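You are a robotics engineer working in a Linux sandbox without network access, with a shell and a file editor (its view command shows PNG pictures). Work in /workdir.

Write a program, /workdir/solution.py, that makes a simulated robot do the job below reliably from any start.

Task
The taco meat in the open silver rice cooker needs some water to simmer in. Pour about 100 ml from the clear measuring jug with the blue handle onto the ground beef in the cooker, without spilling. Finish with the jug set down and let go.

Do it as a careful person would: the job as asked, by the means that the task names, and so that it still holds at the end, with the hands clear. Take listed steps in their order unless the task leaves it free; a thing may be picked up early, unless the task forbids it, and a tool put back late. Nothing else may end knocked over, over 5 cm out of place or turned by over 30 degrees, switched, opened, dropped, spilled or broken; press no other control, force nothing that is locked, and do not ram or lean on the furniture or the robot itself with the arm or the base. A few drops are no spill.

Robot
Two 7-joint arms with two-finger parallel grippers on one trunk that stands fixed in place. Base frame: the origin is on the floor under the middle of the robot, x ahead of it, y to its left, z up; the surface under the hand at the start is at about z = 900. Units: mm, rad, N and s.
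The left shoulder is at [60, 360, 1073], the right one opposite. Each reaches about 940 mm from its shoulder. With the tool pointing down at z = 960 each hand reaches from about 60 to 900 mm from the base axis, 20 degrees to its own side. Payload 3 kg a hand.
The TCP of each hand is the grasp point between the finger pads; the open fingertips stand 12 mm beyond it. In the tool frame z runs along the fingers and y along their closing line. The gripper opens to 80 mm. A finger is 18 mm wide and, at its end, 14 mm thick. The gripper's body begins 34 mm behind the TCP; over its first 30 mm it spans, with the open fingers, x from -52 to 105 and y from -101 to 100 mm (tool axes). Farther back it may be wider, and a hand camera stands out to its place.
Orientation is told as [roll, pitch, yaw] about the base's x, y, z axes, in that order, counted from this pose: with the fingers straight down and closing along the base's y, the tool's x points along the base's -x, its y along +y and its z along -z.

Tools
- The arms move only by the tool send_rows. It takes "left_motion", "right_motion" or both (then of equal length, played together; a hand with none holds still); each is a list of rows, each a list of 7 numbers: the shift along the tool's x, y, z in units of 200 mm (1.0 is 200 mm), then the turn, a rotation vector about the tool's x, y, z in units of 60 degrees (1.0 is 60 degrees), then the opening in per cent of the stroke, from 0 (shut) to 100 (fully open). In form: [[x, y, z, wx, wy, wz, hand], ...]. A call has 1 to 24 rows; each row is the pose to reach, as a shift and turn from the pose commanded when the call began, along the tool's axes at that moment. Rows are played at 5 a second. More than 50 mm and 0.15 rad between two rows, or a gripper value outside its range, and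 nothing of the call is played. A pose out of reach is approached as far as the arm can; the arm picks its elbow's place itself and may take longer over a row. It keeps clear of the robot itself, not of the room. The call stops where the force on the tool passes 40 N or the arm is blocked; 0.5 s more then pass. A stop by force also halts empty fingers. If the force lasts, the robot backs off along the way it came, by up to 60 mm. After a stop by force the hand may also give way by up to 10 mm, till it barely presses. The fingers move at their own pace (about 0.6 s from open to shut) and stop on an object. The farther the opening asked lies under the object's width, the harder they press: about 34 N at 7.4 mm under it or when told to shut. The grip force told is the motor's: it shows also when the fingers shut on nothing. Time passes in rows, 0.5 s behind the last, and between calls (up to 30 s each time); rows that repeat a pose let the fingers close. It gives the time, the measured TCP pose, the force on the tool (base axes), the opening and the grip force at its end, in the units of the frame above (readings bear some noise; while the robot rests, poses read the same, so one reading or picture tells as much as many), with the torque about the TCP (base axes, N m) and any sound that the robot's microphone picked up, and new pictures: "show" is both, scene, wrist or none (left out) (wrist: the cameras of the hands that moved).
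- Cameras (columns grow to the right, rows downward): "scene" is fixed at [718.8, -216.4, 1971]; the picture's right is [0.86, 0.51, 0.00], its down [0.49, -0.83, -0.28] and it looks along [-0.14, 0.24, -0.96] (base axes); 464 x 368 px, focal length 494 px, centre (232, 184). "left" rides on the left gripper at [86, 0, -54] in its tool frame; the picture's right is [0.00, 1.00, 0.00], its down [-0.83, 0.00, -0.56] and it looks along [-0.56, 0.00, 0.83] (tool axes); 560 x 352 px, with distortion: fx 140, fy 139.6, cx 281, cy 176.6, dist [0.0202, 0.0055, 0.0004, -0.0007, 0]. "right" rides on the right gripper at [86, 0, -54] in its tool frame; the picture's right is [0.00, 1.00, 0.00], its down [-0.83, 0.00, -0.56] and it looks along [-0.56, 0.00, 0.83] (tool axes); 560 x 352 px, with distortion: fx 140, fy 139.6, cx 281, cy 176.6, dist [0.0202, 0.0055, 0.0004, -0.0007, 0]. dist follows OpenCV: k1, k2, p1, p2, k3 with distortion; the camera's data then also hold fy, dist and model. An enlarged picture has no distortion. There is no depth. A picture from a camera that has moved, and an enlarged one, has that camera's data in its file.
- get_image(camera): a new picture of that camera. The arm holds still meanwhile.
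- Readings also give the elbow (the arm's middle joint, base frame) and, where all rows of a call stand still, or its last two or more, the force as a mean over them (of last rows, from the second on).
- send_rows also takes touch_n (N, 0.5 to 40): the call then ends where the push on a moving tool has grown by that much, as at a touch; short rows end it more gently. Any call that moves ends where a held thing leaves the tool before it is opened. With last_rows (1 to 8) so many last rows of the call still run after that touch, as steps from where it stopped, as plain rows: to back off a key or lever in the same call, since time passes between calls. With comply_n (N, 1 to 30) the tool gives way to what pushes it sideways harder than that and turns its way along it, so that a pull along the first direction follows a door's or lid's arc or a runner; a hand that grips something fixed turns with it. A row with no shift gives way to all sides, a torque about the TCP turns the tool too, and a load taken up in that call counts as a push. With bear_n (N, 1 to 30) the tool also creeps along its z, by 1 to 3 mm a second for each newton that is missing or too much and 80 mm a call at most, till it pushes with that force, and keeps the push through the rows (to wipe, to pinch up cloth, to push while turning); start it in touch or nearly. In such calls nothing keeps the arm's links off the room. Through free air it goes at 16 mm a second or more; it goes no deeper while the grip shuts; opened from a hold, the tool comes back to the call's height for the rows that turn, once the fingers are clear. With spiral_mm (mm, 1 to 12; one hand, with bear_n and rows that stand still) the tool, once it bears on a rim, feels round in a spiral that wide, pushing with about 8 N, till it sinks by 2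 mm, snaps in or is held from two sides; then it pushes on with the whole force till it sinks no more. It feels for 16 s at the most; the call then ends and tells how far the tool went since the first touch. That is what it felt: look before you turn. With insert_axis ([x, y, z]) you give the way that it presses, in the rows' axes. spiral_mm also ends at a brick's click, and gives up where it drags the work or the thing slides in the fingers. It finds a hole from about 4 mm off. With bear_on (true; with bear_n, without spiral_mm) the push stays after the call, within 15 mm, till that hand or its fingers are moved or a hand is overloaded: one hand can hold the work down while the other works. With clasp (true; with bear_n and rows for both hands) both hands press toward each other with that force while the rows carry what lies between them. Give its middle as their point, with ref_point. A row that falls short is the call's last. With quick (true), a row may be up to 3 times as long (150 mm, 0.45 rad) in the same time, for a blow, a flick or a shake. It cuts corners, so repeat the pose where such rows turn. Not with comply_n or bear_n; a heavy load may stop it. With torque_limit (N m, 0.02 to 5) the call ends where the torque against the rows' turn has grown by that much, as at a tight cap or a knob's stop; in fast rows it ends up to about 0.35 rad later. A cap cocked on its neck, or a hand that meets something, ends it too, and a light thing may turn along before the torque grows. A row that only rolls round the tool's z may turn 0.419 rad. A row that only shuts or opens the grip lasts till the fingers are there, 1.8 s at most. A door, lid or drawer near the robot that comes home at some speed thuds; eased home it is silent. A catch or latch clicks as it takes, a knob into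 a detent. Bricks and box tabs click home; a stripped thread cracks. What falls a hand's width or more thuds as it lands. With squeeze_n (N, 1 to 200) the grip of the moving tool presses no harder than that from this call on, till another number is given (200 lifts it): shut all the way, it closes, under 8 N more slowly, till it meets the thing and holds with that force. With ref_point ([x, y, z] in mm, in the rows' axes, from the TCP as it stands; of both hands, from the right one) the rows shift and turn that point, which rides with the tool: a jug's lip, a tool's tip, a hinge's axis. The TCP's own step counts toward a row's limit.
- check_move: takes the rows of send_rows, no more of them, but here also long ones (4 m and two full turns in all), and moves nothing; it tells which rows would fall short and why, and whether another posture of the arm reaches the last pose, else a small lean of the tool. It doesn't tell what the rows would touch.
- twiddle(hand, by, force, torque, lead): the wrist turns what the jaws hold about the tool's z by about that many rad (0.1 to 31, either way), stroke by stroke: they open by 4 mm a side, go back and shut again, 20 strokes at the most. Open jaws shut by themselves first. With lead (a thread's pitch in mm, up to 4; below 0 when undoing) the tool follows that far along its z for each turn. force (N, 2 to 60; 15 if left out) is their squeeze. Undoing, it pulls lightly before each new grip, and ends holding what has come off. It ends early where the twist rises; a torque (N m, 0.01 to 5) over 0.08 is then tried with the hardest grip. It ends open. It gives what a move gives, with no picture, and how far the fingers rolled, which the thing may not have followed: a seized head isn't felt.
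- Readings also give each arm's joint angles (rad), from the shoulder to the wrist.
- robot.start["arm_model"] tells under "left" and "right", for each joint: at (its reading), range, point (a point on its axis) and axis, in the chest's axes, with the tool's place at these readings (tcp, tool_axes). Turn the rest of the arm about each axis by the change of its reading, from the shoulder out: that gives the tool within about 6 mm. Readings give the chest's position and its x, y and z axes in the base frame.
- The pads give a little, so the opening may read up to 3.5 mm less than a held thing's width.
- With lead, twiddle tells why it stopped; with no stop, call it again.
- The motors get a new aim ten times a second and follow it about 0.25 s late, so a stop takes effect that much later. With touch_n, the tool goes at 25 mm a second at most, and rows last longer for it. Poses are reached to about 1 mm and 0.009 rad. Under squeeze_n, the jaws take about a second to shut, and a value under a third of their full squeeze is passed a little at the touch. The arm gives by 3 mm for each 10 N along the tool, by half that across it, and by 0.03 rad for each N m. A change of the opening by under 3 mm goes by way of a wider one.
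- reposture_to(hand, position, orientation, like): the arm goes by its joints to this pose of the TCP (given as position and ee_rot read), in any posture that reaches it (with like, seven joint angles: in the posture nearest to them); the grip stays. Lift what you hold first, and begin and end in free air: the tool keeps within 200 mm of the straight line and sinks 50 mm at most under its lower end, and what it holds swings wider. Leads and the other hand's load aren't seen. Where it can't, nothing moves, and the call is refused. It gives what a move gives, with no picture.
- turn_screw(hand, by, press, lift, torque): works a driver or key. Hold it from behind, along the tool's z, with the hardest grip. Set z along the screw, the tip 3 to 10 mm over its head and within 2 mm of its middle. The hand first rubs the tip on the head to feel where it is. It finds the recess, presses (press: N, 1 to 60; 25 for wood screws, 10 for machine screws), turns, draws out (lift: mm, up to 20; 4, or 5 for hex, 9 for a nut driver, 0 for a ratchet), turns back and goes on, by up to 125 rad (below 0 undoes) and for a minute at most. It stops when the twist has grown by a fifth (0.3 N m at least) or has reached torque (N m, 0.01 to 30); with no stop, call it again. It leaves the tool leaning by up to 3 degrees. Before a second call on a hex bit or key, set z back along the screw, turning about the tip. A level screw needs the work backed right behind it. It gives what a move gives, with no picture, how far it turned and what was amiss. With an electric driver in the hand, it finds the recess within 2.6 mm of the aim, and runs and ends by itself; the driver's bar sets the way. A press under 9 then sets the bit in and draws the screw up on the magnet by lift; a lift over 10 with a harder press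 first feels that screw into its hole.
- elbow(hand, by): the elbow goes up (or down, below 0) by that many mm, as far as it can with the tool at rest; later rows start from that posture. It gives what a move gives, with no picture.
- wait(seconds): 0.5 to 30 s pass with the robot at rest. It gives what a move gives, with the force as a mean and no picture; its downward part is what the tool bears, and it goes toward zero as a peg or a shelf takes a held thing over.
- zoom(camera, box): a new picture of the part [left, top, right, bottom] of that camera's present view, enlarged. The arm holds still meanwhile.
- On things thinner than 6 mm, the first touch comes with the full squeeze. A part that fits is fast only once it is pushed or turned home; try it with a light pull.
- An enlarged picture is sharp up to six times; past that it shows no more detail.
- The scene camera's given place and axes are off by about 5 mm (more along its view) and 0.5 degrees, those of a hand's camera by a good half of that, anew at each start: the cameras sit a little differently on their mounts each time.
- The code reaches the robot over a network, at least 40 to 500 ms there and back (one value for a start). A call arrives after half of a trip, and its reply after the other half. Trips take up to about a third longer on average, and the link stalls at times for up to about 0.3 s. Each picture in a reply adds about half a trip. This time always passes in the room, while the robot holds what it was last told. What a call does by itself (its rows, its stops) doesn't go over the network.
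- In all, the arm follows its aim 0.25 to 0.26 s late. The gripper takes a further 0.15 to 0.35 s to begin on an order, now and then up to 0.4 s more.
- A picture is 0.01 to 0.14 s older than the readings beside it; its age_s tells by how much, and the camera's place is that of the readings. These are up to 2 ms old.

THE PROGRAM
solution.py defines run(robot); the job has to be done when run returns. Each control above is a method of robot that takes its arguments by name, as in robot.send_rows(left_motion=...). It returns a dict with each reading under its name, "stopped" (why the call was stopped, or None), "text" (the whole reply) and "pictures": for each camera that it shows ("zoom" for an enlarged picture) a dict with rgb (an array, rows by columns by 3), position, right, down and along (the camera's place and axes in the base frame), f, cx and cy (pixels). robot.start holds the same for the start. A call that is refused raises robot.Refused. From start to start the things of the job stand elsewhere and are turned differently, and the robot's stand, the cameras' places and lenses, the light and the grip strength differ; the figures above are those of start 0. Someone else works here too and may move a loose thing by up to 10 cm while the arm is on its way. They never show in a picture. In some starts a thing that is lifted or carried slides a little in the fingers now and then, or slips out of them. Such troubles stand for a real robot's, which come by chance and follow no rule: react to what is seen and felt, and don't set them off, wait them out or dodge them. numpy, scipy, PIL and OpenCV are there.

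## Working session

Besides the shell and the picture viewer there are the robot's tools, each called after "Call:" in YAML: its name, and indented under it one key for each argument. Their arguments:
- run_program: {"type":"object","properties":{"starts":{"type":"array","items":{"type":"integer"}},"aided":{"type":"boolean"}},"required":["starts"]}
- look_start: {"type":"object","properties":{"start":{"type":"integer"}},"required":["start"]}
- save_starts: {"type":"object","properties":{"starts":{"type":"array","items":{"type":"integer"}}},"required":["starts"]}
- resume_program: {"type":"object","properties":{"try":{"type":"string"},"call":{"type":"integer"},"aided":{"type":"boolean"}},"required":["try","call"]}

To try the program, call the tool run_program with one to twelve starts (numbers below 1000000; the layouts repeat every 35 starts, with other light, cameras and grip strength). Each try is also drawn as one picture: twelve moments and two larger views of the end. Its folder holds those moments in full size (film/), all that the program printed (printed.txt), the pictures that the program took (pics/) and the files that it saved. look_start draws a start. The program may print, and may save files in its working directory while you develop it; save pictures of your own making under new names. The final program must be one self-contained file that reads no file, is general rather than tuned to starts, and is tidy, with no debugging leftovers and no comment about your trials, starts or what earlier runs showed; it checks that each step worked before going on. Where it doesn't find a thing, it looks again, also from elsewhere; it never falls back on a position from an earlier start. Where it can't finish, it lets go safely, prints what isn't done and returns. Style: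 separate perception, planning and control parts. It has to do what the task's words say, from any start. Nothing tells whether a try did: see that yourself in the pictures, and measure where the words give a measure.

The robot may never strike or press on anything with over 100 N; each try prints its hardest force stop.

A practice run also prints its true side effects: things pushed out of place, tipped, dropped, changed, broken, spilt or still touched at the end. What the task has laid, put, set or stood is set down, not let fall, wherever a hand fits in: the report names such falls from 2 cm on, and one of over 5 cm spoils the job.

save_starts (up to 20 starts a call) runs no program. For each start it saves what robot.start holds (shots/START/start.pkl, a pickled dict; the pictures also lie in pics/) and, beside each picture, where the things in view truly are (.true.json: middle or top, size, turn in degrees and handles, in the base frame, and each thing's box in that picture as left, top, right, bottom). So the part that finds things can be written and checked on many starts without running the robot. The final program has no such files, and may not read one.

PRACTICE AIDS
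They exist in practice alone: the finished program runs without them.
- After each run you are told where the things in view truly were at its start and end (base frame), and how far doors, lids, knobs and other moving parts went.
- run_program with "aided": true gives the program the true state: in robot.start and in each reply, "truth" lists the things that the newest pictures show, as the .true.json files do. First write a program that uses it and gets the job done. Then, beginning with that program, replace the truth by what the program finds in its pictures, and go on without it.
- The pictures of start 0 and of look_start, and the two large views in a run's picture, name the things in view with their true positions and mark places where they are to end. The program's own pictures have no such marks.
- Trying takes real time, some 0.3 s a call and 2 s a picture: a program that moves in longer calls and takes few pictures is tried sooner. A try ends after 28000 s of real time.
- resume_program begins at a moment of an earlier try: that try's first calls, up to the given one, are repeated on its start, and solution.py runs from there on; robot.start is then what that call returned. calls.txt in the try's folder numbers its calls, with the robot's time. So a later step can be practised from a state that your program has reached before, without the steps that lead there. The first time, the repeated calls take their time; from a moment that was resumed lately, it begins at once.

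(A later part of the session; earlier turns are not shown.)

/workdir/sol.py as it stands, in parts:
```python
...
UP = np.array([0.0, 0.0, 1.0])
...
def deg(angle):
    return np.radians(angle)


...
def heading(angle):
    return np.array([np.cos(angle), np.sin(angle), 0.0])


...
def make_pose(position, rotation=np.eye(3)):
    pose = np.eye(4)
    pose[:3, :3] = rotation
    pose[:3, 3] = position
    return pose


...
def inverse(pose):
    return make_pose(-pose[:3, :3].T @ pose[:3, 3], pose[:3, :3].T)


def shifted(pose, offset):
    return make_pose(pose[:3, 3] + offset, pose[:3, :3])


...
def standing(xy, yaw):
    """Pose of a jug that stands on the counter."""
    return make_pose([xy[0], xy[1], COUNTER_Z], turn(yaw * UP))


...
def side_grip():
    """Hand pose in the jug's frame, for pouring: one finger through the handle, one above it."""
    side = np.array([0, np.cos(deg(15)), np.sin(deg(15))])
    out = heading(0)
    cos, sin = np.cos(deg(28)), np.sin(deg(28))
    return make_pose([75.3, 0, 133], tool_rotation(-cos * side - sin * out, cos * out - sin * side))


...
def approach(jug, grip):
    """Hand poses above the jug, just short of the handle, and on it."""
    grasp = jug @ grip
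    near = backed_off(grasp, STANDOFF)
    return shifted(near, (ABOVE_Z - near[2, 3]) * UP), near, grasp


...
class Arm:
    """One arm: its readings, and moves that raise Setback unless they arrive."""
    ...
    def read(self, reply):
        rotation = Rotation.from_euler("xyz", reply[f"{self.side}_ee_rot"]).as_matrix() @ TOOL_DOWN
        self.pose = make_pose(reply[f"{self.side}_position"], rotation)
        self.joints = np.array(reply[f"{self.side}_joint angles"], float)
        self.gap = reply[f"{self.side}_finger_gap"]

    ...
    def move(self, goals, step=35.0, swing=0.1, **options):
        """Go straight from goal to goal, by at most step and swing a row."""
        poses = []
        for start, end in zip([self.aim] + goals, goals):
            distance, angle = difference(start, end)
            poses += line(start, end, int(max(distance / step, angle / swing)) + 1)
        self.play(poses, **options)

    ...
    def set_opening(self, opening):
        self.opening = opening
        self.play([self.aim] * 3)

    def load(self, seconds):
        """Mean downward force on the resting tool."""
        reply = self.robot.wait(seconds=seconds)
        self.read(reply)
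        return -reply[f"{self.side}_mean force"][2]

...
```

Call:
run_program:
  starts: [23,27,25,1,4,19,5,9,10,11,17,22]
  aided: true

```text
start 23: the program ran to its end; ended at 250 s after 124 calls; force stops 0; side effects: none; picture: runs/016_start23/film.png
truly, at the start (base frame, mm): measuring jug middle [323.0, 143.0, 973.0], turned 168.0 degrees; inner pot middle [775.0, 68.0, 998.0], turned -125.0 degrees; lid release button middle [685.0, 130.0, 1028.0], slid to -0.0 (shut 0.0, open 4.0); rice cooker lid middle [885.0, -8.0, 1166.0], turned to 91.0 degrees (shut 0.0, open 91.0)
truly, at the end (base frame, mm): measuring jug middle [449.0, 115.0, 973.0], turned -178.0 degrees; inner pot middle [775.0, 68.0, 998.0], turned -125.0 degrees; black air fryer plug middle [540.0, -538.0, 1062.0], turned 180.0 degrees
truly, parts that move: lid release button slides from 0 (shut) to 4 (open) mm: -0 at the start, -0 to -0 on the way, -0 at the end; rice cooker lid turns from 0 (shut) to 91 (open) degrees: 91 at the start, 91 to 91 on the way, 91 at the end; linen drawer slides from 0 (shut) to 340 (open) mm: 0 at the start, 0 to 0 on the way, 0 at the end; cook button slides from 0 (shut) to 2 (open) mm: -0 at the start, -0 to -0 on the way, -0 at the end; warm button slides from 0 (shut) to 2 (open) mm: -0 at the start, -0 to -0 on the way, -0 at the end; orange air fryer heat dial turns from 0 (shut) to 240 (open) degrees: 0 at the start, 0 to 0 on the way, 0 at the end; orange air fryer timer dial turns from 0 (shut) to 240 (open) degrees: 0 at the start, 0 to 0 on the way, 0 at the end
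Done: about 107 ml poured by weight; the jug stands on the counter.

start 27: the program ran to its end; ended at 302 s after 146 calls; force stops 0; side effects: none; picture: runs/016_start27/film.png
truly, at the start (base frame, mm): measuring jug middle [539.0, 197.0, 973.0], turned -37.0 degrees; inner pot middle [875.0, 68.0, 998.0], turned -125.0 degrees
truly, at the end (base frame, mm): measuring jug middle [468.0, 110.0, 973.0], turned -166.0 degrees; inner pot middle [875.0, 68.0, 998.0], turned -125.0 degrees
truly, parts that move: lid release button slides from 0 (shut) to 4 (open) mm: -0 at the start, -0 to -0 on the way, -0 at the end; orange air fryer heat dial turns from 0 (shut) to 240 (open) degrees: 0 at the start, 0 to 0 on the way, 0 at the end; orange air fryer timer dial turns from 0 (shut) to 240 (open) degrees: 0 at the start, 0 to 0 on the way, 0 at the end; rice cooker lid turns from 0 (shut) to 91 (open) degrees: 91 at the start, 91 to 91 on the way, 91 at the end; cook button slides from 0 (shut) to 2 (open) mm: -0 at the start, -0 to -0 on the way, -0 at the end; linen drawer slides from 0 (shut) to 340 (open) mm: 0 at the start, 0 to 0 on the way, 0 at the end; warm button slides from 0 (shut) to 2 (open) mm: -0 at the start, -0 to -0 on the way, -0 at the end
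Done: about 96 ml poured by weight; the jug stands on the counter.

start 25: the program ran to its end; ended at 266 s after 134 calls; force stops 0; side effects: none; picture: runs/016_start25/film.png
truly, at the start (base frame, mm): measuring jug middle [471.0, -189.0, 973.0], turned 134.0 degrees; inner pot middle [825.0, 68.0, 998.0], turned -125.0 degrees; lid release button middle [735.0, 130.0, 1028.0], slid to -0.0 (shut 0.0, open 4.0); black air fryer plug middle [590.0, -538.0, 1062.0], turned 180.0 degrees; orange air fryer heat dial middle [924.0, 308.0, 1167.0], turned to 0.0 degrees (shut 0.0, open 240.0); orange air fryer timer dial middle [953.0, 183.0, 1167.0], turned to 0.0 degrees (shut 0.0, open 240.0)
truly, at the end (base frame, mm): measuring jug middle [474.0, 4.0, 973.0], turned 154.0 degrees; inner pot middle [825.0, 68.0, 998.0], turned -125.0 degrees; black air fryer plug middle [590.0, -538.0, 1062.0], turned 180.0 degrees
truly, parts that move: lid release button slides from 0 (shut) to 4 (open) mm: -0 at the start, -0 to -0 on the way, -0 at the end; orange air fryer heat dial turns from 0 (shut) to 240 (open) degrees: 0 at the start, 0 to 0 on the way, 0 at the end; orange air fryer timer dial turns from 0 (shut) to 240 (open) degrees: 0 at the start, 0 to 0 on the way, 0 at the end; cook button slides from 0 (shut) to 2 (open) mm: -0 at the start, -0 to -0 on the way, -0 at the end; warm button slides from 0 (shut) to 2 (open) mm: -0 at the start, -0 to -0 on the way, -0 at the end; rice cooker lid turns from 0 (shut) to 91 (open) degrees: 91 at the start, 91 to 91 on the way, 91 at the end
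Done: about 102 ml poured by weight; the jug stands on the counter.

start 1: the program ran to its end; ended at 282 s after 143 calls; force stops 0; side effects: none; picture: runs/016_start1/film.png
truly, at the start (base frame, mm): measuring jug middle [432.0, -196.0, 973.0], turned -107.0 degrees; inner pot middle [825.0, 18.0, 998.0], turned -124.0 degrees; lid release button middle [735.0, 80.0, 1028.0], slid to -0.0 (shut 0.0, open 4.0); black air fryer plug middle [590.0, -588.0, 1062.0], turned -180.0 degrees
truly, at the end (base frame, mm): measuring jug middle [472.0, -10.0, 973.0], turned 153.0 degrees; inner pot middle [825.0, 18.0, 998.0], turned -124.0 degrees
truly, parts that move: lid release button slides from 0 (shut) to 4 (open) mm: -0 at the start, -0 to -0 on the way, -0 at the end; cook button slides from 0 (shut) to 2 (open) mm: -0 at the start, -0 to -0 on the way, -0 at the end; warm button slides from 0 (shut) to 2 (open) mm: -0 at the start, -0 to -0 on the way, -0 at the end; orange air fryer timer dial turns from 0 (shut) to 240 (open) degrees: 0 at the start, 0 to 0 on the way, 0 at the end; orange air fryer heat dial turns from 0 (shut) to 240 (open) degrees: 0 at the start, 0 to 0 on the way, 0 at the end; rice cooker lid turns from 0 (shut) to 91 (open) degrees: 91 at the start, 91 to 91 on the way, 91 at the end
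Done: about 108 ml poured by weight; the jug stands on the counter.

start 4: the program ran to its end; ended at 300 s after 145 calls; force stops 0; side effects: none; picture: runs/016_start4/film.png
truly, at the start (base frame, mm): measuring jug middle [464.0, -6.0, 973.0], turned -82.0 degrees; inner pot middle [825.0, 18.0, 998.0], turned -124.0 degrees
truly, at the end (base frame, mm): measuring jug middle [467.0, 61.0, 973.0], turned -169.0 degrees; inner pot middle [825.0, 18.0, 998.0], turned -124.0 degrees
truly, parts that move: lid release button slides from 0 (shut) to 4 (open) mm: -0 at the start, -0 to -0 on the way, -0 at the end; cook button slides from 0 (shut) to 2 (open) mm: -0 at the start, -0 to -0 on the way, -0 at the end; warm button slides from 0 (shut) to 2 (open) mm: -0 at the start, -0 to -0 on the way, -0 at the end; orange air fryer timer dial turns from 0 (shut) to 240 (open) degrees: 0 at the start, 0 to 0 on the way, 0 at the end; orange air fryer heat dial turns from 0 (shut) to 240 (open) degrees: 0 at the start, 0 to 0 on the way, 0 at the end; rice cooker lid turns from 0 (shut) to 91 (open) degrees: 91 at the start, 91 to 91 on the way, 91 at the end
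Done: about 103 ml poured by weight; the jug stands on the counter.

start 19: the program ran to its end; ended at 279 s after 131 calls; force stops 0; side effects: none; picture: runs/016_start19/film.png
truly, at the start (base frame, mm): measuring jug middle [493.0, -224.0, 973.0], turned -51.0 degrees; inner pot middle [825.0, 18.0, 998.0], turned -124.0 degrees; lid release button middle [735.0, 80.0, 1028.0], slid to -0.0 (shut 0.0, open 4.0)
truly, at the end (base frame, mm): measuring jug middle [480.0, -4.0, 973.0], turned 150.0 degrees; inner pot middle [825.0, 18.0, 998.0], turned -124.0 degrees
truly, parts that move: lid release button slides from 0 (shut) to 4 (open) mm: -0 at the start, -0 to -0 on the way, -0 at the end; cook button slides from 0 (shut) to 2 (open) mm: -0 at the start, -0 to -0 on the way, -0 at the end; warm button slides from 0 (shut) to 2 (open) mm: -0 at the start, -0 to -0 on the way, -0 at the end; orange air fryer timer dial turns from 0 (shut) to 240 (open) degrees: 0 at the start, 0 to 0 on the way, 0 at the end; orange air fryer heat dial turns from 0 (shut) to 240 (open) degrees: 0 at the start, 0 to 0 on the way, 0 at the end; rice cooker lid turns from 0 (shut) to 91 (open) degrees: 91 at the start, 91 to 91 on the way, 91 at the end
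Done: about 98 ml poured by weight; the jug stands on the counter.

start 5: the program ran to its end; ended at 298 s after 145 calls; force stops 0; side effects: none; picture: runs/016_start5/film.png
truly, at the start (base frame, mm): measuring jug middle [484.0, -99.0, 973.0], turned 43.0 degrees; inner pot middle [825.0, 18.0, 998.0], turned -124.0 degrees; lid release button middle [735.0, 80.0, 1028.0], slid to -0.0 (shut 0.0, open 4.0)
truly, at the end (base frame, mm): measuring jug middle [484.0, -4.0, 973.0], turned 156.0 degrees; inner pot middle [825.0, 18.0, 998.0], turned -124.0 degrees
truly, parts that move: lid release button slides from 0 (shut) to 4 (open) mm: -0 at the start, -0 to -0 on the way, -0 at the end; rice cooker lid turns from 0 (shut) to 91 (open) degrees: 91 at the start, 91 to 91 on the way, 91 at the end; cook button slides from 0 (shut) to 2 (open) mm: -0 at the start, -0 to -0 on the way, -0 at the end; warm button slides from 0 (shut) to 2 (open) mm: -0 at the start, -0 to -0 on the way, -0 at the end; orange air fryer timer dial turns from 0 (shut) to 240 (open) degrees: 0 at the start, 0 to 0 on the way, 0 at the end; orange air fryer heat dial turns from 0 (shut) to 240 (open) degrees: 0 at the start, 0 to 0 on the way, 0 at the end
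Done: about 105 ml poured by weight; the jug stands on the counter.

start 9: the program ran to its end; ended at 369 s after 211 calls; force stops 0; side effects: spilled 24 ml or g; something was spilt; picture: runs/016_start9/film.png
truly, at the start (base frame, mm): measuring jug middle [406.0, 105.0, 973.0], turned 106.0 degrees; inner pot middle [825.0, -32.0, 998.0], turned -124.0 degrees
truly, at the end (base frame, mm): measuring jug middle [486.0, 135.0, 973.0], turned 152.0 degrees; inner pot middle [825.0, -32.0, 998.0], turned -124.0 degrees
truly, parts that move: lid release button slides from 0 (shut) to 4 (open) mm: -0 at the start, -0 to -0 on the way, -0 at the end; cook button slides from 0 (shut) to 2 (open) mm: -0 at the start, -0 to -0 on the way, -0 at the end; warm button slides from 0 (shut) to 2 (open) mm: -0 at the start, -0 to -0 on the way, -0 at the end; utensil drawer slides from 0 (shut) to 340 (open) mm: 0 at the start, 0 to 0 on the way, 0 at the end; linen drawer slides from 0 (shut) to 340 (open) mm: 0 at the start, 0 to 0 on the way, 0 at the end; orange air fryer timer dial turns from 0 (shut) to 240 (open) degrees: 0 at the start, 0 to 0 on the way, 0 at the end; orange air fryer heat dial turns from 0 (shut) to 240 (open) degrees: 0 at the start, 0 to 0 on the way, 0 at the end; rice cooker lid turns from 0 (shut) to 91 (open) degrees: 91 at the start, 91 to 91 on the way, 91 at the end
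Setback: the jug has slid in the fingers
Setback: the left arm: stopped in row 8 (left hand): the held thing left the tool; the commanded pose is now the measured one
Done: about 99 ml poured by weight; the jug stands on the counter.

start 10: the program ran to its end; ended at 265 s after 130 calls; force stops 0; side effects: none; picture: runs/016_start10/film.png
truly, at the start (base frame, mm): measuring jug middle [375.0, -17.0, 973.0], turned 64.0 degrees; inner pot middle [775.0, 18.0, 998.0], turned -124.0 degrees; rice cooker lid middle [885.0, -57.0, 1166.0], turned to 91.0 degrees (shut 0.0, open 91.0); lid release button middle [685.0, 80.0, 1028.0], slid to -0.0 (shut 0.0, open 4.0); cooking spoon middle [655.0, -315.0, 915.0], turned 68.0 degrees
truly, at the end (base frame, mm): measuring jug middle [480.0, -10.0, 973.0], turned 150.0 degrees; inner pot middle [775.0, 18.0, 998.0], turned -124.0 degrees
truly, parts that move: rice cooker lid turns from 0 (shut) to 91 (open) degrees: 91 at the start, 91 to 91 on the way, 91 at the end; lid release button slides from 0 (shut) to 4 (open) mm: -0 at the start, -0 to -0 on the way, -0 at the end; cook button slides from 0 (shut) to 2 (open) mm: -0 at the start, -0 to -0 on the way, -0 at the end; warm button slides from 0 (shut) to 2 (open) mm: -0 at the start, -0 to -0 on the way, -0 at the end; orange air fryer timer dial turns from 0 (shut) to 240 (open) degrees: 0 at the start, 0 to 0 on the way, 0 at the end; orange air fryer heat dial turns from 0 (shut) to 240 (open) degrees: 0 at the start, 0 to 0 on the way, 0 at the end
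Done: about 102 ml poured by weight; the jug stands on the counter.

start 11: the program ran to its end; ended at 266 s after 132 calls; force stops 0; side effects: none; picture: runs/016_start11/film.png
truly, at the start (base frame, mm): measuring jug middle [451.0, 94.0, 973.0], turned -84.0 degrees; inner pot middle [825.0, 18.0, 998.0], turned -124.0 degrees; lid release button middle [735.0, 80.0, 1028.0], slid to -0.0 (shut 0.0, open 4.0)
truly, at the end (base frame, mm): measuring jug middle [471.0, 115.0, 973.0], turned -168.0 degrees; inner pot middle [825.0, 18.0, 998.0], turned -124.0 degrees
truly, parts that move: lid release button slides from 0 (shut) to 4 (open) mm: -0 at the start, -0 to -0 on the way, -0 at the end; cook button slides from 0 (shut) to 2 (open) mm: -0 at the start, -0 to -0 on the way, -0 at the end; warm button slides from 0 (shut) to 2 (open) mm: -0 at the start, -0 to -0 on the way, -0 at the end; orange air fryer heat dial turns from 0 (shut) to 240 (open) degrees: 0 at the start, 0 to 0 on the way, 0 at the end; orange air fryer timer dial turns from 0 (shut) to 240 (open) degrees: 0 at the start, 0 to 0 on the way, 0 at the end; rice cooker lid turns from 0 (shut) to 91 (open) degrees: 91 at the start, 91 to 91 on the way, 91 at the end
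Done: about 95 ml poured by weight; the jug stands on the counter.

start 17: the program ran to its end; ended at 304 s after 130 calls; force stops 0; side effects: none; picture: runs/016_start17/film.png
truly, at the start (base frame, mm): measuring jug middle [402.0, 31.0, 973.0], turned 52.0 degrees; inner pot middle [825.0, 18.0, 998.0], turned -124.0 degrees
truly, at the end (base frame, mm): measuring jug middle [479.0, 44.0, 973.0], turned 150.0 degrees; inner pot middle [825.0, 18.0, 998.0], turned -124.0 degrees
truly, parts that move: lid release button slides from 0 (shut) to 4 (open) mm: -0 at the start, -0 to -0 on the way, -0 at the end; cook button slides from 0 (shut) to 2 (open) mm: -0 at the start, -0 to -0 on the way, -0 at the end; warm button slides from 0 (shut) to 2 (open) mm: -0 at the start, -0 to -0 on the way, -0 at the end; orange air fryer timer dial turns from 0 (shut) to 240 (open) degrees: 0 at the start, 0 to 0 on the way, 0 at the end; orange air fryer heat dial turns from 0 (shut) to 240 (open) degrees: 0 at the start, 0 to 0 on the way, 0 at the end; rice cooker lid turns from 0 (shut) to 91 (open) degrees: 91 at the start, 91 to 91 on the way, 91 at the end
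Done: about 109 ml poured by weight; the jug stands on the counter.

start 22: the program ran to its end; ended at 252 s after 124 calls; force stops 0; side effects: none; picture: runs/016_start22/film.png
truly, at the start (base frame, mm): measuring jug middle [476.0, -145.0, 973.0], turned -115.0 degrees; inner pot middle [825.0, 18.0, 998.0], turned -124.0 degrees; black air fryer plug middle [590.0, -588.0, 1062.0], turned -180.0 degrees; cooking spoon middle [705.0, -315.0, 915.0], turned 68.0 degrees; lid release button middle [735.0, 80.0, 1028.0], slid to -0.0 (shut 0.0, open 4.0)
truly, at the end (base frame, mm): measuring jug middle [493.0, -9.0, 973.0], turned 153.0 degrees; inner pot middle [825.0, 18.0, 998.0], turned -124.0 degrees
truly, parts that move: lid release button slides from 0 (shut) to 4 (open) mm: -0 at the start, -0 to -0 on the way, -0 at the end; cook button slides from 0 (shut) to 2 (open) mm: -0 at the start, -0 to -0 on the way, -0 at the end; warm button slides from 0 (shut) to 2 (open) mm: -0 at the start, -0 to -0 on the way, -0 at the end; orange air fryer timer dial turns from 0 (shut) to 240 (open) degrees: 0 at the start, 0 to 0 on the way, 0 at the end; orange air fryer heat dial turns from 0 (shut) to 240 (open) degrees: 0 at the start, 0 to 0 on the way, 0 at the end; rice cooker lid turns from 0 (shut) to 91 (open) degrees: 91 at the start, 91 to 91 on the way, 91 at the end
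Done: about 98 ml poured by weight; the jug stands on the counter.
```

```bash
cd /workdir && python3 rep.py 016; awk '/ pour /{f=1} f' runs/016_start9/trace.txt | grep -v feel | cut -c1-260 | head -40
```

```text
1 turn-r-104 gap12.2 G(80 -2 135|-1 -7 1) POUR gap12.6 G(75 0 133|-1 -1 0) W4.50 t62.2 G(70 -1 129|-1 -0 -0) t63.0 t63.8 t64.1 => 108.28 G(75 1 133|-1 -1 -0)
4 turn-l-83 gap12.1 G(71 2 130|-0 -6 -1) POUR gap13.9 G(76 -1 131|-1 -5 -1) W4.50 G(73 -1 134|-1 -4 -1) t61.7 t63.4 t63.9 t64.2 => 102.73
5 turn-r106 gap12.1 G(75 2 132|-1 -5 0)rim0.62 POUR gap12.4 G(75 -1 131|3 -7 2) W4.51 G(75 -1 133|6 -3 4) t61.4 G(70 -1 126|6 -2 4) t62.9 t63.8 t64.2 => 105.45 G(76 -2 131|5 -4 0)
9 turn-l43 gap12.3 G(68 4 144|1 0 -0) POUR gap12.5 G(77 -7 130|14 -13 3) G(87 -6 125|20 -57 -7) !#51 t57.7 SETBACK the jug has slid in the fingers !#57 t65.7 SETBACK the left arm: stopped in row 8 (left hand): the held thing left the tool G(90 -11 125|-8 -50 -4) turn-l4 gap12.1 G(68 4 144|0 0 -0) POUR gap13.9 G(76 1 130|-1 -5 -0) W4.22 t63.0 t64.8 t65.7 t66.0 => 99.11
10 turn-l87 gap11.9 G(77 3 136|1 -6 1) POUR gap12.4 G(77 1 130|-1 -1 0) W4.49 t62.6 t63.4 t64.1 => 102.16
11 turn-l-81 gap12.2 G(71 -0 130|-1 -6 -1) POUR gap13.2 W4.55 t61.6 t62.8 t63.6 => 95.25
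17 turn-l98 gap12.0 G(73 2 133|1 -6 1) POUR gap12.4 G(76 0 129|-1 -2 0) W4.52 G(69 -0 123|0 -1 -0) t62.1 t63.0 t64.0 => 109.30 G(77 0 129|-0 -2 1)
19 turn-r-159 gap11.8 G(77 2 132|-1 -6 0) POUR gap13.3 W4.50 G(73 -1 128|-1 -2 -1) t61.9 t63.2 t64.1 => 97.97
22 turn-r-96 gap11.9 G(71 2 140|-1 -1 -1) POUR gap11.9 G(71 0 126|0 -1 -1) W4.54 t61.3 t62.8 t63.5 => 97.75 G(71 1 126|3 -2 -1)
23 turn-l13 gap11.9 G(67 2 135|-1 -0 -1) POUR gap12.2 G(74 -2 131|-1 -0 -1) W4.52 t62.4 t63.6 t64.6 => 107.15
25 turn-r15 gap12.1 G(76 -0 131|-1 -7 -0) POUR gap15.5 G(73 0 133|2 -4 1) W4.49 t62.3 t63.5 t64.5 => 102.28
27 turn-l-128 gap12.1 G(73 1 132|-0 -5 -2) POUR gap13.7 W4.53 t61.7 t63.3 t64.0 t64.3 => 96.05
#31 t38.5 pour left p[ 396.9   79.9 1210. ] q[ 0.03 -0.7   0.92  2.45 -0.91  1.12  0.41] gap 38.4 plan q[ 0.03 -0.7   0.92  2.45 -0.9   1.11  0.4 ] place None swing 0 cam 1 
#34 t38.5 check_jug h[426.8 123.  988. ] ypr[151.8  -0.    0. ] rim 1.00 hd 1.00 2.31 0.01  TRUE h[426.0, 120.0, 988.0] yaw 151.0 tilt 0 z [900.0, 1045.0]
#38 t46.1 check_jug h[427.6 123.1 988. ] ypr[152.  -0.   0.] rim 0.97 hd 1.00 1.05 0.00  TRUE h[426.0, 120.0, 988.0] yaw 151.0 tilt 0 z [900.0, 1045.0]
#40 t51.2 shut left p[ 450.3  111.9 1031.7] q[-0.46 -0.45  1.38  2.56 -1.19  0.99  0.92] gap 12.5 
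#45 t54.5 see_grip h[ 419.7  110.9 1035.5] ypr[166.1 -13.6   3.3] rim 0.95 hd 0.54 G [ 77.47  -6.97 129.95] inhand ypr [ 14.1  -13.02   3.33] gap 13.90  TRUE h[417.0, 110.0, 1037.0] yaw 166.0 tilt 18 z [902.0, 1098.0]
#47 t54.5 pot [ 825.78  -31.46 1059.  ] 
#51 t57.7 see_grip h[ 420.5  132.2 1202. ] ypr[159.6 -43.5  -9.2] rim 1.00 hd 0.56 G [ 86.93  -6.23 124.98] inhand ypr [ 20.45 -56.53  -6.65] gap 11.80  TRUE h[421.0, 127.0, 1200.0] yaw 160.0 tilt 45 z [1021.0, 1253.0]
#51 t57.7 SETBACK the jug has slid in the fingers 
#56 t63.1 see_grip h[ 413.1  114.5 1091.9] ypr[172.2 -57.1  -6.5] rim 1.00 hd 0.57 G [ 87.38  -7.   123.67] inhand ypr [ 20.34 -56.87  -6.56] gap 11.80  TRUE h[414.0, 110.0, 1089.0] yaw 173.0 tilt 58 z [905.0, 1130.0]
   STOP 57 stopped in row 8 (left hand): the held thing left the tool; the commanded pose is now the measured one
#57 t65.7 SETBACK the left arm: stopped in row 8 (left hand): the held thing left the tool; the commanded pose is now the measured one 
#61 t67.8 see_grip h[ 410.1  128.4 1070.4] ypr[143.8 -49.9  -3.6] rim 1.00 hd 0.61 G [ 90.25 -11.33 124.65] inhand ypr [ -8.06 -49.73  -3.71] gap 0.00  TRUE h[408.0, 125.0, 1070.0] yaw 144.0 tilt 50 z [889.0, 1115.0]
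#73 t90.8 survey h[303.3 211.2 988. ] ypr[145.9   0.    0. ] [ 821.48  -35.54 1059.  ]  TRUE h[304.0, 209.0, 988.0] yaw 146.0 tilt 0 z [900.0, 1045.0]
#74 t95.0 turn left p[ 324.8  196.4 1210.1] q[-0.7  -1.21  0.66  2.34  0.64  1.85 -0.83] gap 37.9 plan q[-0.78 -1.26  0.67  2.33  0.68  1.9  -0.88] place [520. 120.] swing 4 cam 1 
#77 t95.0 check_jug h[303.6 212.7 988. ] ypr[145.8  -0.    0. ] rim 0.96 hd 0.95 1.37 0.00  TRUE h[304.0, 209.0, 988.0] yaw 146.0 tilt 0 z [900.0, 1045.0]
#81 t100.7 check_jug h[303.6 212.8 988. ] ypr[146.  -0.   0.] rim 0.95 hd 0.95 0.40 0.00  TRUE h[304.0, 209.0, 988.0] yaw 146.0 tilt 0 z [900.0, 1045.0]
#83 t105.8 shut left p[ 325.4  197.8 1033. ] q[-0.59 -1.33  0.97  2.74  0.93  1.57 -0.86] gap 12.1 
#89 t112.3 see_grip h[432.7 174.9 987.2] ypr[150.2  -0.3  -0. ] rim 0.97 hd 0.73 G [ 67.59   3.92 144.32] inhand ypr [ 0.16  0.   -0.03] gap 12.10  TRUE h[432.0, 171.0, 989.0] yaw 150.0 tilt 0 z [900.0, 1046.0]
#102 t127.6 survey h[429.2 171.4 988. ] ypr[150.   0.   0.] [ 821.4   -35.66 1059.  ]  TRUE h[430.0, 169.0, 988.0] yaw 150.0 tilt 0 z [900.0, 1045.0]
#103 t131.3 pour left p[ 399.6  129.4 1210.3] q[ 0.84 -0.54  0.21  2.55 -1.27  1.42  0.55] gap 37.9 plan q[ 0.86 -0.54  0.19  2.55 -1.27  1.43  0.56] place None swing 0 cam 1 
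#106 t131.3 check_jug h[431.  172.1 988. ] ypr[150.5  -0.    0. ] rim 1.00 hd 1.00 2.66 0.01  TRUE h[430.0, 169.0, 988.0] yaw 150.0 tilt 0 z [900.0, 1045.0]
#110 t138.8 check_jug h[431.7 172.  988. ] ypr[150.7  -0.    0. ] rim 0.99 hd 1.00 0.85 0.00  TRUE h[430.0, 169.0, 988.0] yaw 150.0 tilt 0 z [900.0, 1045.0]
#112 t144.0 shut left p[ 451.7  159.8 1034.2] q[ 0.69 -0.19  0.19  2.67 -1.51  1.28  1.01] gap 13.9 
#117 t147.3 see_grip h[ 429.5  173.6 1033.9] ypr[149.   -5.3   0.1] rim 1.00 hd 0.59 G [ 75.84   1.16 130.38] inhand ypr [-1.49 -5.26 -0.2 ] gap 13.30  TRUE h[428.0, 171.0, 1032.0] yaw 149.0 tilt 5 z [930.0, 1090.0]
#119 t147.3 pot [ 825.84  -31.45 1059.  ] 
#123 t150.5 see_grip h[ 429.7  171.9 1179.7] ypr[150.9  -0.3   0.2] rim 0.97 hd 0.59 G [ 75.66   1.68 130.25] inhand ypr [-1.3  -5.64 -0.12] gap 13.30  TRUE h[429.0, 169.0, 1177.0] yaw 150.0 tilt 0 z [1089.0, 1235.0]
#126 t188.4 full 4.22 
#128 t188.4 pot [ 825.92  -30.55 1059.  ] 
#131 t188.4 see_grip h[ 781.   152.9 1238.5] ypr[105.  -28.7   0.1] rim 0.97 hd 0.70 G [ 73.52   0.44 131.86] inhand ypr [ 0.35 -4.51  0.84] gap 13.10  TRUE h[779.0, 151.0, 1238.0] yaw 105.0 tilt 29 z [1083.0, 1292.0]
#135 t193.9 see_grip h[ 793.2  107.2 1252.1] ypr[102.5 -63.    0.5] rim 0.97 hd 0.68 G [ 73.92   0.61 132.21] inhand ypr [ 0.15 -3.78  0.69] gap 13.00  TRUE h[790.0, 106.0, 1251.0] yaw 103.0 tilt 63 z [1070.0, 1284.0]
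#135 t193.9 tilt 63.75 63.02 60.00 272.17 
#137 t201.4 weigh [13.25 51.99] 
#142 t219.3 weigh [56.07 41.79 43.83 43.83 36.7 ] 
#146 t220.3 see_grip h[ 793.9  104.8 1252.5] ypr[103.2 -64.5  -0.3] rim 0.97 hd 0.70 G [ 74.06   0.42 131.44] inhand ypr [ 0.33 -3.57  0.58] gap 13.00  TRUE h[792.0, 104.0, 1251.0] yaw 103.0 tilt 65 z [1071.0, 1283.0]
#146 t220.3 tilt 65.02 64.81 82.22 270.63 
#148 t227.8 weigh [59.12 78.49] 
#153 t245.7 weigh [69.32 81.55 69.32 69.32 67.28] 
#157 t246.5 see_grip h[ 794.   103.7 1252.1] ypr[103.  -65.6  -0.1] rim 0.97 hd 0.71 G [ 74.26   0.43 131.52] inhand ypr [ 0.43 -3.31  0.42] gap 12.90  TRUE h[791.0, 103.0, 1250.0] yaw 103.0 tilt 66 z [1070.0, 1281.0]
#157 t246.5 tilt 66.03 65.77 95.68 266.03 
#159 t254.0 weigh [90.72 81.55] 
```

View /workdir/runs/016_start9/film.png

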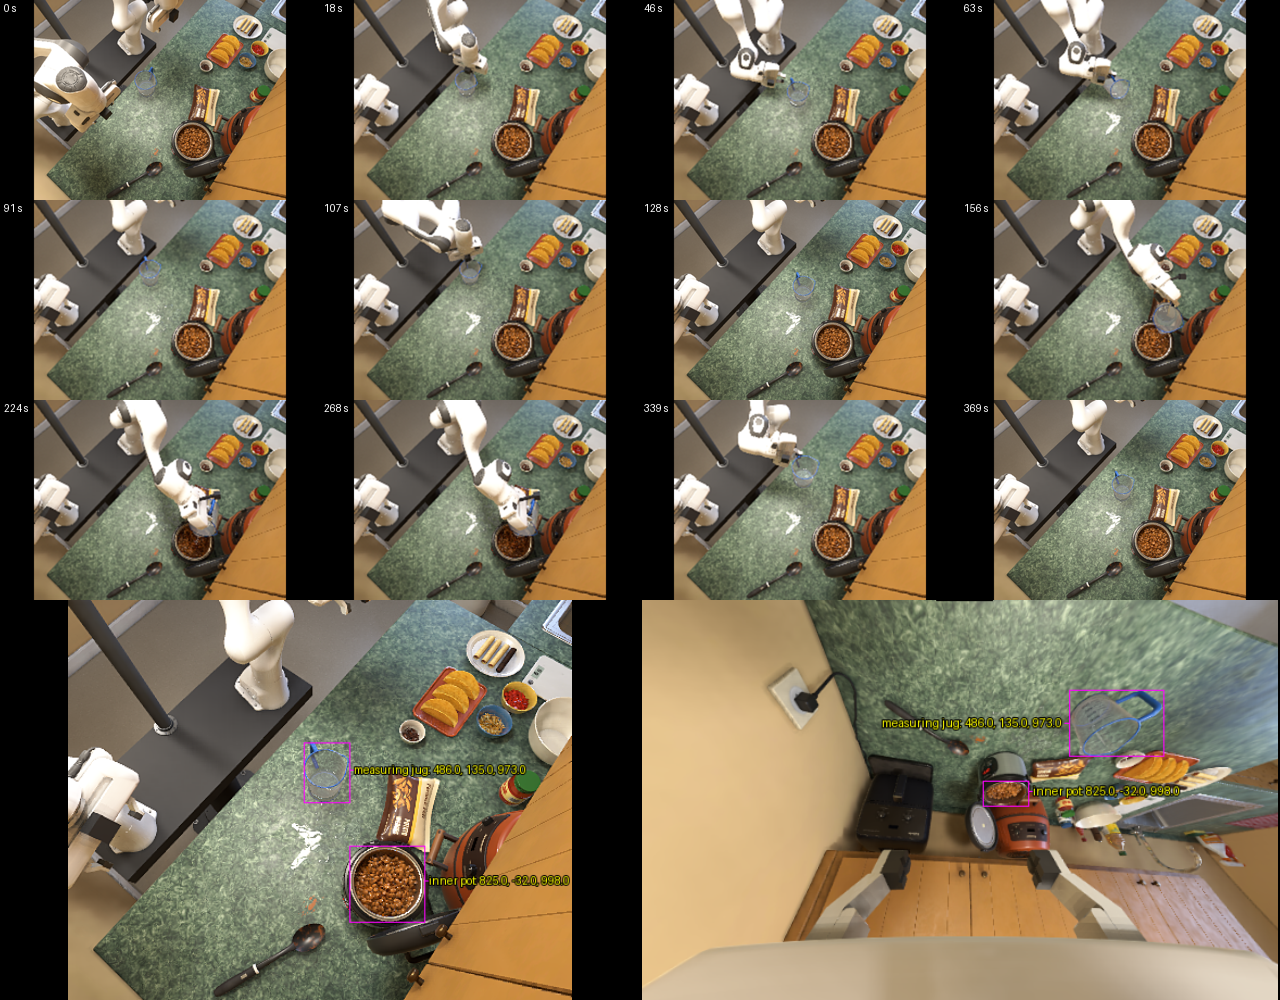

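```bash
cd /workdir && grep -n -E ' (pour|check_jug|shut) ' runs/016_start11/trace.txt | cut -c1-200; cat > x_grip.py <<'EOF'

def run(robot):
    np.set_printoptions(precision=1,suppress=True,linewidth=200)
    class R:
        Refused=robot.Refused; start=dict(robot.start)
    import pickle
    R.start.setdefault('arm_model',None)
    arm=Arm.__new__(Arm);arm.robot=robot;arm.side='left';arm.read(robot.start);arm.aim=arm.pose;arm.opening=48
    def true():
        r=robot.get_image(camera='scene')
        t=[t for t in r['truth'] if t['name']=='measuring jug'][0]
        return t
    base=side_grip();z=base[:3,2]
    for dr,dz in TESTS:
        t=true();y=deg(t['yaw']);jug=standing(np.array(t['handles'][0][:2])-99*heading(y)[:2],y)
        grip=make_pose(np.array([74+dr,0,133])+(dz-3.3)*z,base[:3,:3])
        _,near,grasp=approach(jug,grip)
        try:
            arm.move([near],step=12);arm.move([grasp],step=8);arm.move([grasp])
            arm.set_opening(0);g0=arm.gap;G0=(inverse(jug)@arm.pose)[:3,3]
            arm.move([shifted(grasp,10*UP)],step=3);arm.move([shifted(grasp,35*UP)],step=5)
            t1=true();g1=arm.gap
            arm.move([shifted(grasp,35*UP+[20,0,0]),shifted(grasp,35*UP-[20,0,0]),shifted(grasp,35*UP+[0,20,0]),shifted(grasp,35*UP)],step=15);arm.load(3)
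            t2=true()
            print(f'dr {dr} dz {dz} G0 {G0} gap {g0} {g1} {arm.gap} tilt {t1["tilt"]} {t2["tilt"]} dyaw {t1["yaw"]-t["yaw"]} {t2["yaw"]-t["yaw"]} dh {np.array(t2["handles"][0])-t["handles"][0]}')
        except Setback as e: print(dr,dz,e)
        try: arm.move([shifted(grasp,0.5*UP)],step=3)
        except Setback as e: print(e); arm.move([shifted(grasp,0.5*UP)],step=3)
        arm.set_opening(48);arm.move([near],step=12)
TESTS=[(0,0),(0,3),(0,-3),(0,5),(0,-5),(3,0),(-2,0),(3,3),(3,-3),(5,0),(0,7),(0,-7)]
EOF
cat sol.py x_grip.py > solution.py
```

```text
3:#9 t7.5 check_jug h[459.4  20.1 988. ] ypr[-84.3   0.   -0. ] rim 1.00 hd 0.78 2.93 0.00  TRUE h[459.0, 19.0, 988.0] yaw -84.0 tilt 0 z [900.0, 1045.0]
4:#13 t13.4 check_jug h[459.2  19.7 988. ] ypr[-84.6   0.   -0. ] rim 0.69 hd 0.78 0.47 0.00  TRUE h[459.0, 19.0, 988.0] yaw -84.0 tilt 0 z [900.0, 1045.0]
5:#15 t18.8 shut left p[ 456.1   46.9 1032.8] q[ 0.16 -0.1   0.5   2.27  0.05  0.95 -0.85] gap 12.2 
10:#33 t46.8 pour left p[ 414.2   46.3 1210.2] q[ 0.79  0.24  0.35  1.69 -0.98  2.29  0.84] gap 38.1 plan q[ 0.86  0.23  0.28  1.69 -0.97  2.28  0.83] place None swing 0 cam 1 
11:#36 t46.8 check_jug h[405.2  95.8 988. ] ypr[-164.6   -0.    -0. ] rim 1.00 hd 0.86 0.96 0.00  TRUE h[407.0, 97.0, 988.0] yaw -165.0 tilt 0 z [900.0, 1045.0]
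12:#40 t54.5 check_jug h[405.1  95.6 988. ] ypr[-164.5   -0.    -0. ] rim 0.97 hd 0.86 0.19 0.00  TRUE h[407.0, 97.0, 988.0] yaw -165.0 tilt 0 z [900.0, 1045.0]
13:#42 t59.9 shut left p[ 429.   102.9 1033.3] q[ 0.77  0.3   0.24  2.01 -0.88  1.96  1.13] gap 13.2 
```

Call:
resume_program:
  try: "016_start11"
  call: 40
  aided: true

```text
start 11: the program ran to its end; ended at 319 s after 168 calls; force stops 0; side effects: none; picture: runs/017_start11/film.png
truly, at the start (base frame, mm): measuring jug middle [451.0, 94.0, 973.0], turned -84.0 degrees; inner pot middle [825.0, 18.0, 998.0], turned -124.0 degrees; lid release button middle [735.0, 80.0, 1028.0], slid to -0.0 (shut 0.0, open 4.0)
truly, at the end (base frame, mm): measuring jug middle [453.0, 107.0, 973.0], turned 178.0 degrees; inner pot middle [825.0, 18.0, 998.0], turned -124.0 degrees; lid release button middle [735.0, 80.0, 1028.0], slid to -0.0 (shut 0.0, open 4.0)
truly, parts that move: lid release button slides from 0 (shut) to 4 (open) mm: -0 at the start, -0 to -0 on the way, -0 at the end
dr 0 dz 0 G0 [ 75.3   1.8 134.5] gap 12.4 12.4 12.4 tilt 2 2 dyaw -1.0 -1.0 dh [ 0.  0. 36.]
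dr 0 dz 3 G0 [ 72.9   0.  133.2] gap 12.5 12.5 12.5 tilt 1 2 dyaw 0.0 0.0 dh [-2.  1. 36.]
dr 0 dz -3 G0 [ 76.6   4.4 135.1] gap 12.3 12.3 12.3 tilt 2 2 dyaw 0.0 0.0 dh [-1.  1. 37.]
dr 0 dz 5 G0 [ 72.6  -3.1 132.9] gap 12.5 12.5 12.5 tilt 1 1 dyaw -1.0 -1.0 dh [-1.  0. 37.]
dr 0 dz -5 G0 [ 77.4   6.2 135.4] gap 12.2 12.2 12.2 tilt 2 2 dyaw 0.0 -1.0 dh [-2.  0. 37.]
dr 3 dz 0 G0 [ 78.9   2.7 134.5] gap 14.5 13.5 13.5 tilt 5 6 dyaw -2.0 -2.0 dh [-4.  2. 37.]
dr -2 dz 0 G0 [ 73.6   1.8 133.8] gap 12.3 12.2 12.2 tilt 1 1 dyaw 0.0 0.0 dh [-1.  1. 37.]
dr 3 dz 3 G0 [ 78.2  -1.8 133.3] gap 15.3 14.2 14.2 tilt 8 8 dyaw -1.0 -1.0 dh [-7.  1. 39.]
dr 3 dz -3 G0 [ 80.7   4.9 133.9] gap 14.9 13.8 13.8 tilt 6 6 dyaw -2.0 -2.0 dh [-6.  3. 38.]
dr 5 dz 0 G0 [ 81.9   1.2 134.3] gap 16.3 14.4 14.4 tilt 9 9 dyaw 356.0 356.0 dh [-7.  4. 39.]
dr 0 dz 7 G0 [ 72.9  -4.1 131.9] gap 12.3 12.3 12.3 tilt 2 2 dyaw 0.0 0.0 dh [-1.  1. 36.]
dr 0 dz -7 G0 [ 80.3   8.4 135.7] gap 12.8 12.9 12.9 tilt 3 3 dyaw -1.0 -1.0 dh [-3.  1. 37.]
```

```bash
cd /workdir && sed -i 's/^TESTS=.*/TESTS=[(0,0),(0,7),(-1,0),(-3,0),(-5,0),(0,-5),(-1,4),(2,0),(0,0)]/' x_grip.py && sed -i 's/print(f.dr {dr}/print(robot.wait(seconds=0.5)["left_gripper_force"],f'"'"'dr {dr}/' x_grip.py && cat sol.py x_grip.py > solution.py; grep -n gripper_force x_grip.py | cut -c1-120
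```

```text
25:            print(robot.wait(seconds=0.5)["left_gripper_force"],f'dr {dr} dz {dz} G0 {G0} gap {g0} {g1} {arm.gap} til
```

Call:
resume_program:
  try: "016_start9"
  call: 38
  aided: true

```text
start 9: the program ran to its end; ended at 251 s after 135 calls; force stops 0; side effects: something was spilt; picture: runs/018_start9/film.png
truly, at the start (base frame, mm): measuring jug middle [406.0, 105.0, 973.0], turned 106.0 degrees; inner pot middle [825.0, -32.0, 998.0], turned -124.0 degrees
truly, at the end (base frame, mm): measuring jug middle [509.0, 77.0, 973.0], turned 152.0 degrees; inner pot middle [825.0, -32.0, 998.0], turned -124.0 degrees; lid release button middle [735.0, 30.0, 1028.0], slid to -0.0 (shut 0.0, open 4.0); potato wedge bag middle [758.0, 221.0, 920.0]; rice cooker middle [830.0, -36.0, 982.0], turned -124.0 degrees; small bowl middle [620.0, 445.0, 920.0], turned -90.0 degrees
truly, parts that move: lid release button slides from 0 (shut) to 4 (open) mm: -0 at the start, -0 to -0 on the way, -0 at the end
20.6 dr 0 dz 0 G0 [ 75.1   3.7 133.7] gap 12.4 14.8 14.9 tilt 12 13 dyaw 6.0 7.0 dh [-3. -1. 39.]
20.8 dr 0 dz 7 G0 [ 70.9  -4.  131.7] gap 12.4 13.2 13.2 tilt 11 11 dyaw 8.0 8.0 dh [-6. -7. 38.]
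21.1 dr -1 dz 0 G0 [ 73.    1.1 133.7] gap 12.2 12.2 15.5 tilt 1 14 dyaw 0.0 6.0 dh [-4. -5. 40.]
20.9 dr -3 dz 0 G0 [ 72.    1.7 133.3] gap 12.3 12.3 12.3 tilt 1 3 dyaw -1.0 0.0 dh [ 0. -1. 34.]
20.7 dr -5 dz 0 G0 [ 70.7   2.5 134.2] gap 12.2 12.2 14.3 tilt 2 16 dyaw -1.0 17.0 dh [-2. -9. 41.]
20.4 dr 0 dz -5 G0 [ 77.7   5.9 134.4] gap 12.4 12.4 12.4 tilt 2 2 dyaw 0.0 0.0 dh [ 0.  2. 34.]
21.1 dr -1 dz 4 G0 [ 71.7  -2.6 132.2] gap 12.4 14.7 14.7 tilt 12 12 dyaw -4.0 -4.0 dh [ 0.  2. 39.]
21.6 dr 2 dz 0 G0 [ 76.4   1.6 132.5] gap 13.4 15.1 15.3 tilt 14 14 dyaw 1.0 1.0 dh [-5. -1. 41.]
21.8 dr 0 dz 0 G0 [ 74.4   2.  133.4] gap 12.2 12.1 12.1 tilt 2 2 dyaw 0.0 0.0 dh [-1.  0. 36.]
```

View /workdir/runs/018_start9/film.png

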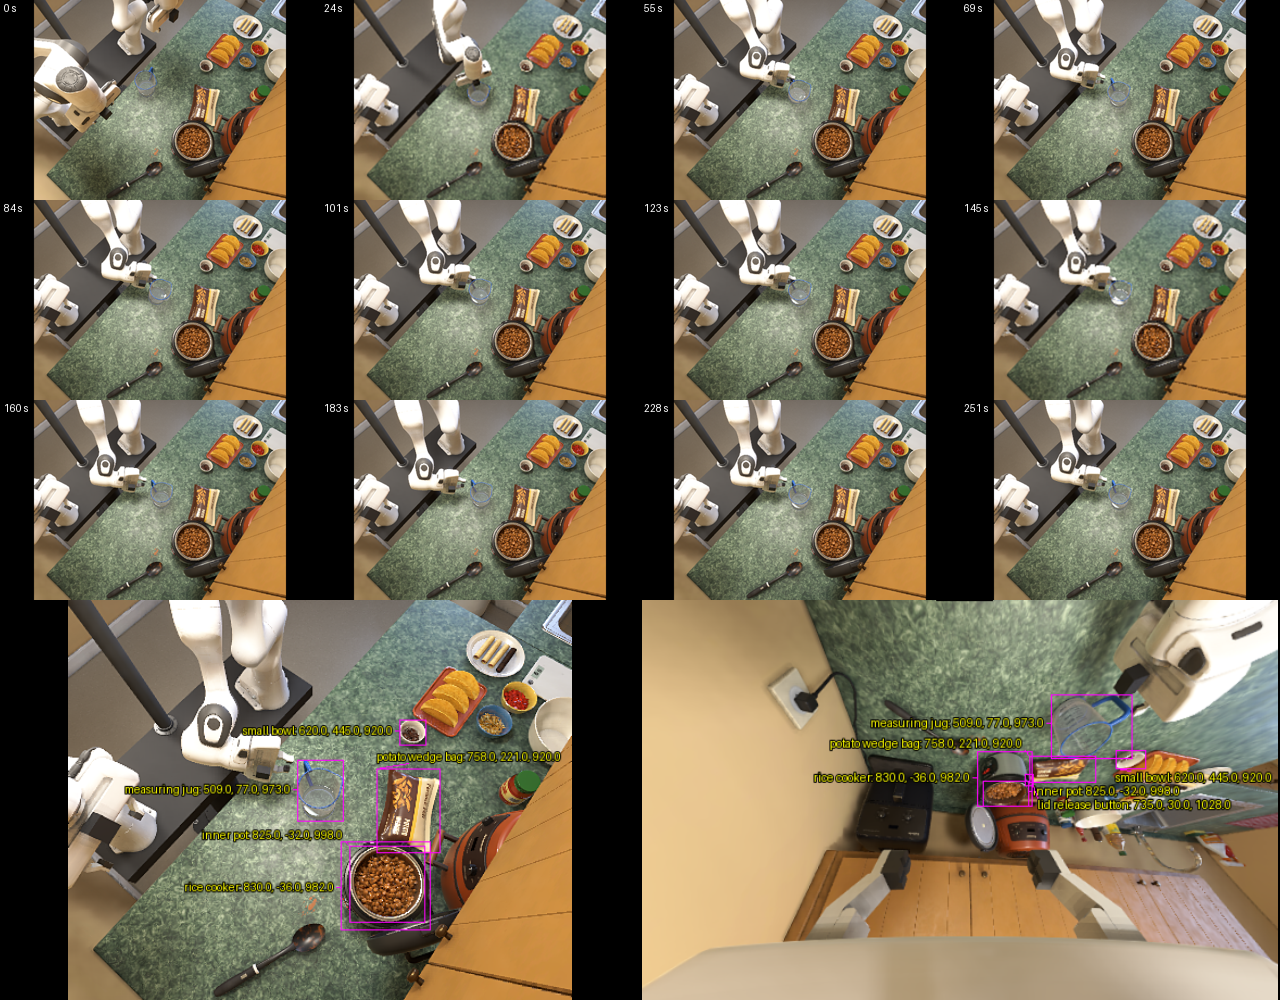

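```bash
cd /workdir && cat runs/018_start9/printed.txt | head -20 | cut -c1-200; ls runs/018_start9
```

```text
20.6 dr 0 dz 0 G0 [ 75.1   3.7 133.7] gap 12.4 14.8 14.9 tilt 12 13 dyaw 6.0 7.0 dh [-3. -1. 39.]
20.8 dr 0 dz 7 G0 [ 70.9  -4.  131.7] gap 12.4 13.2 13.2 tilt 11 11 dyaw 8.0 8.0 dh [-6. -7. 38.]
21.1 dr -1 dz 0 G0 [ 73.    1.1 133.7] gap 12.2 12.2 15.5 tilt 1 14 dyaw 0.0 6.0 dh [-4. -5. 40.]
20.9 dr -3 dz 0 G0 [ 72.    1.7 133.3] gap 12.3 12.3 12.3 tilt 1 3 dyaw -1.0 0.0 dh [ 0. -1. 34.]
20.7 dr -5 dz 0 G0 [ 70.7   2.5 134.2] gap 12.2 12.2 14.3 tilt 2 16 dyaw -1.0 17.0 dh [-2. -9. 41.]
20.4 dr 0 dz -5 G0 [ 77.7   5.9 134.4] gap 12.4 12.4 12.4 tilt 2 2 dyaw 0.0 0.0 dh [ 0.  2. 34.]
21.1 dr -1 dz 4 G0 [ 71.7  -2.6 132.2] gap 12.4 14.7 14.7 tilt 12 12 dyaw -4.0 -4.0 dh [ 0.  2. 39.]
21.6 dr 2 dz 0 G0 [ 76.4   1.6 132.5] gap 13.4 15.1 15.3 tilt 14 14 dyaw 1.0 1.0 dh [-5. -1. 41.]
21.8 dr 0 dz 0 G0 [ 74.4   2.  133.4] gap 12.2 12.1 12.1 tilt 2 2 dyaw 0.0 0.0 dh [-1.  0. 36.]
calls.txt
film
film.png
pics
printed.txt
solution.py
```

```bash
cd /workdir && printf 'def run(robot):\n    print(robot.wait(seconds=1)["t"])\n' > solution.py
```

```text
(no output)
```

Call:
resume_program:
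  try: "016_start9"
  call: 38
  aided: true

```text
start 9: the program ran to its end; ended at 48 s after 1 calls; force stops 0; side effects: none; picture: runs/019_start9/film.png
truly, at the start (base frame, mm): measuring jug middle [406.0, 105.0, 973.0], turned 106.0 degrees; inner pot middle [825.0, -32.0, 998.0], turned -124.0 degrees
truly, at the end (base frame, mm): measuring jug middle [492.0, 84.0, 973.0], turned 151.0 degrees; inner pot middle [825.0, -32.0, 998.0], turned -124.0 degrees; lid release button middle [735.0, 30.0, 1028.0], slid to -0.0 (shut 0.0, open 4.0); potato wedge bag middle [758.0, 221.0, 920.0]; small bowl middle [620.0, 445.0, 920.0], turned -90.0 degrees
truly, parts that move: lid release button slides from 0 (shut) to 4 (open) mm: -0 at the start, -0 to -0 on the way, -0 at the end
48.0
```

```bash
cd /workdir && sed -n '38,70p' runs/018_start9/calls.txt | tr '\n' ';'; wc -l runs/018_start9/calls.txt; printf 'def run(robot):\n    pass\n' > solution.py
```

```text
38 46.4 s zoom;39 46.5 s get_image;40 47.3 s send_rows;41 49.5 s send_rows;42 50.2 s send_rows;43 51.9 s send_rows;44 53.2 s send_rows;45 55.0 s send_rows;46 55.1 s get_image;47 57.6 s send_rows;48 61.2 s wait;49 61.3 s get_image;50 62.4 s wait;51 65.4 s send_rows;52 66.9 s send_rows;53 68.5 s send_rows;54 68.6 s get_image;55 69.4 s send_rows;56 71.6 s send_rows;57 72.3 s send_rows;58 74.1 s send_rows;59 75.6 s send_rows;60 77.4 s send_rows;61 77.5 s get_image;62 79.9 s send_rows;63 83.5 s wait;64 83.5 s get_image;65 84.7 s wait;66 87.6 s send_rows;67 90.1 s send_rows;68 91.7 s send_rows;69 91.8 s get_image;70 92.8 s send_rows;173 runs/018_start9/calls.txt
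```

Call:
resume_program:
  try: "018_start9"
  call: 98
  aided: true

```text
start 9: the program ran to its end; ended at 137 s after 0 calls; force stops 0; side effects: none; picture: runs/020_start9/film.png
truly, at the start (base frame, mm): measuring jug middle [406.0, 105.0, 973.0], turned 106.0 degrees; inner pot middle [825.0, -32.0, 998.0], turned -124.0 degrees
truly, at the end (base frame, mm): measuring jug middle [500.0, 79.0, 973.0], turned 150.0 degrees; inner pot middle [825.0, -32.0, 998.0], turned -124.0 degrees; lid release button middle [735.0, 30.0, 1028.0], slid to -0.0 (shut 0.0, open 4.0); potato wedge bag middle [758.0, 221.0, 920.0]; rice cooker middle [830.0, -36.0, 982.0], turned -124.0 degrees
truly, parts that move: lid release button slides from 0 (shut) to 4 (open) mm: -0 at the start, -0 to -0 on the way, -0 at the end
```

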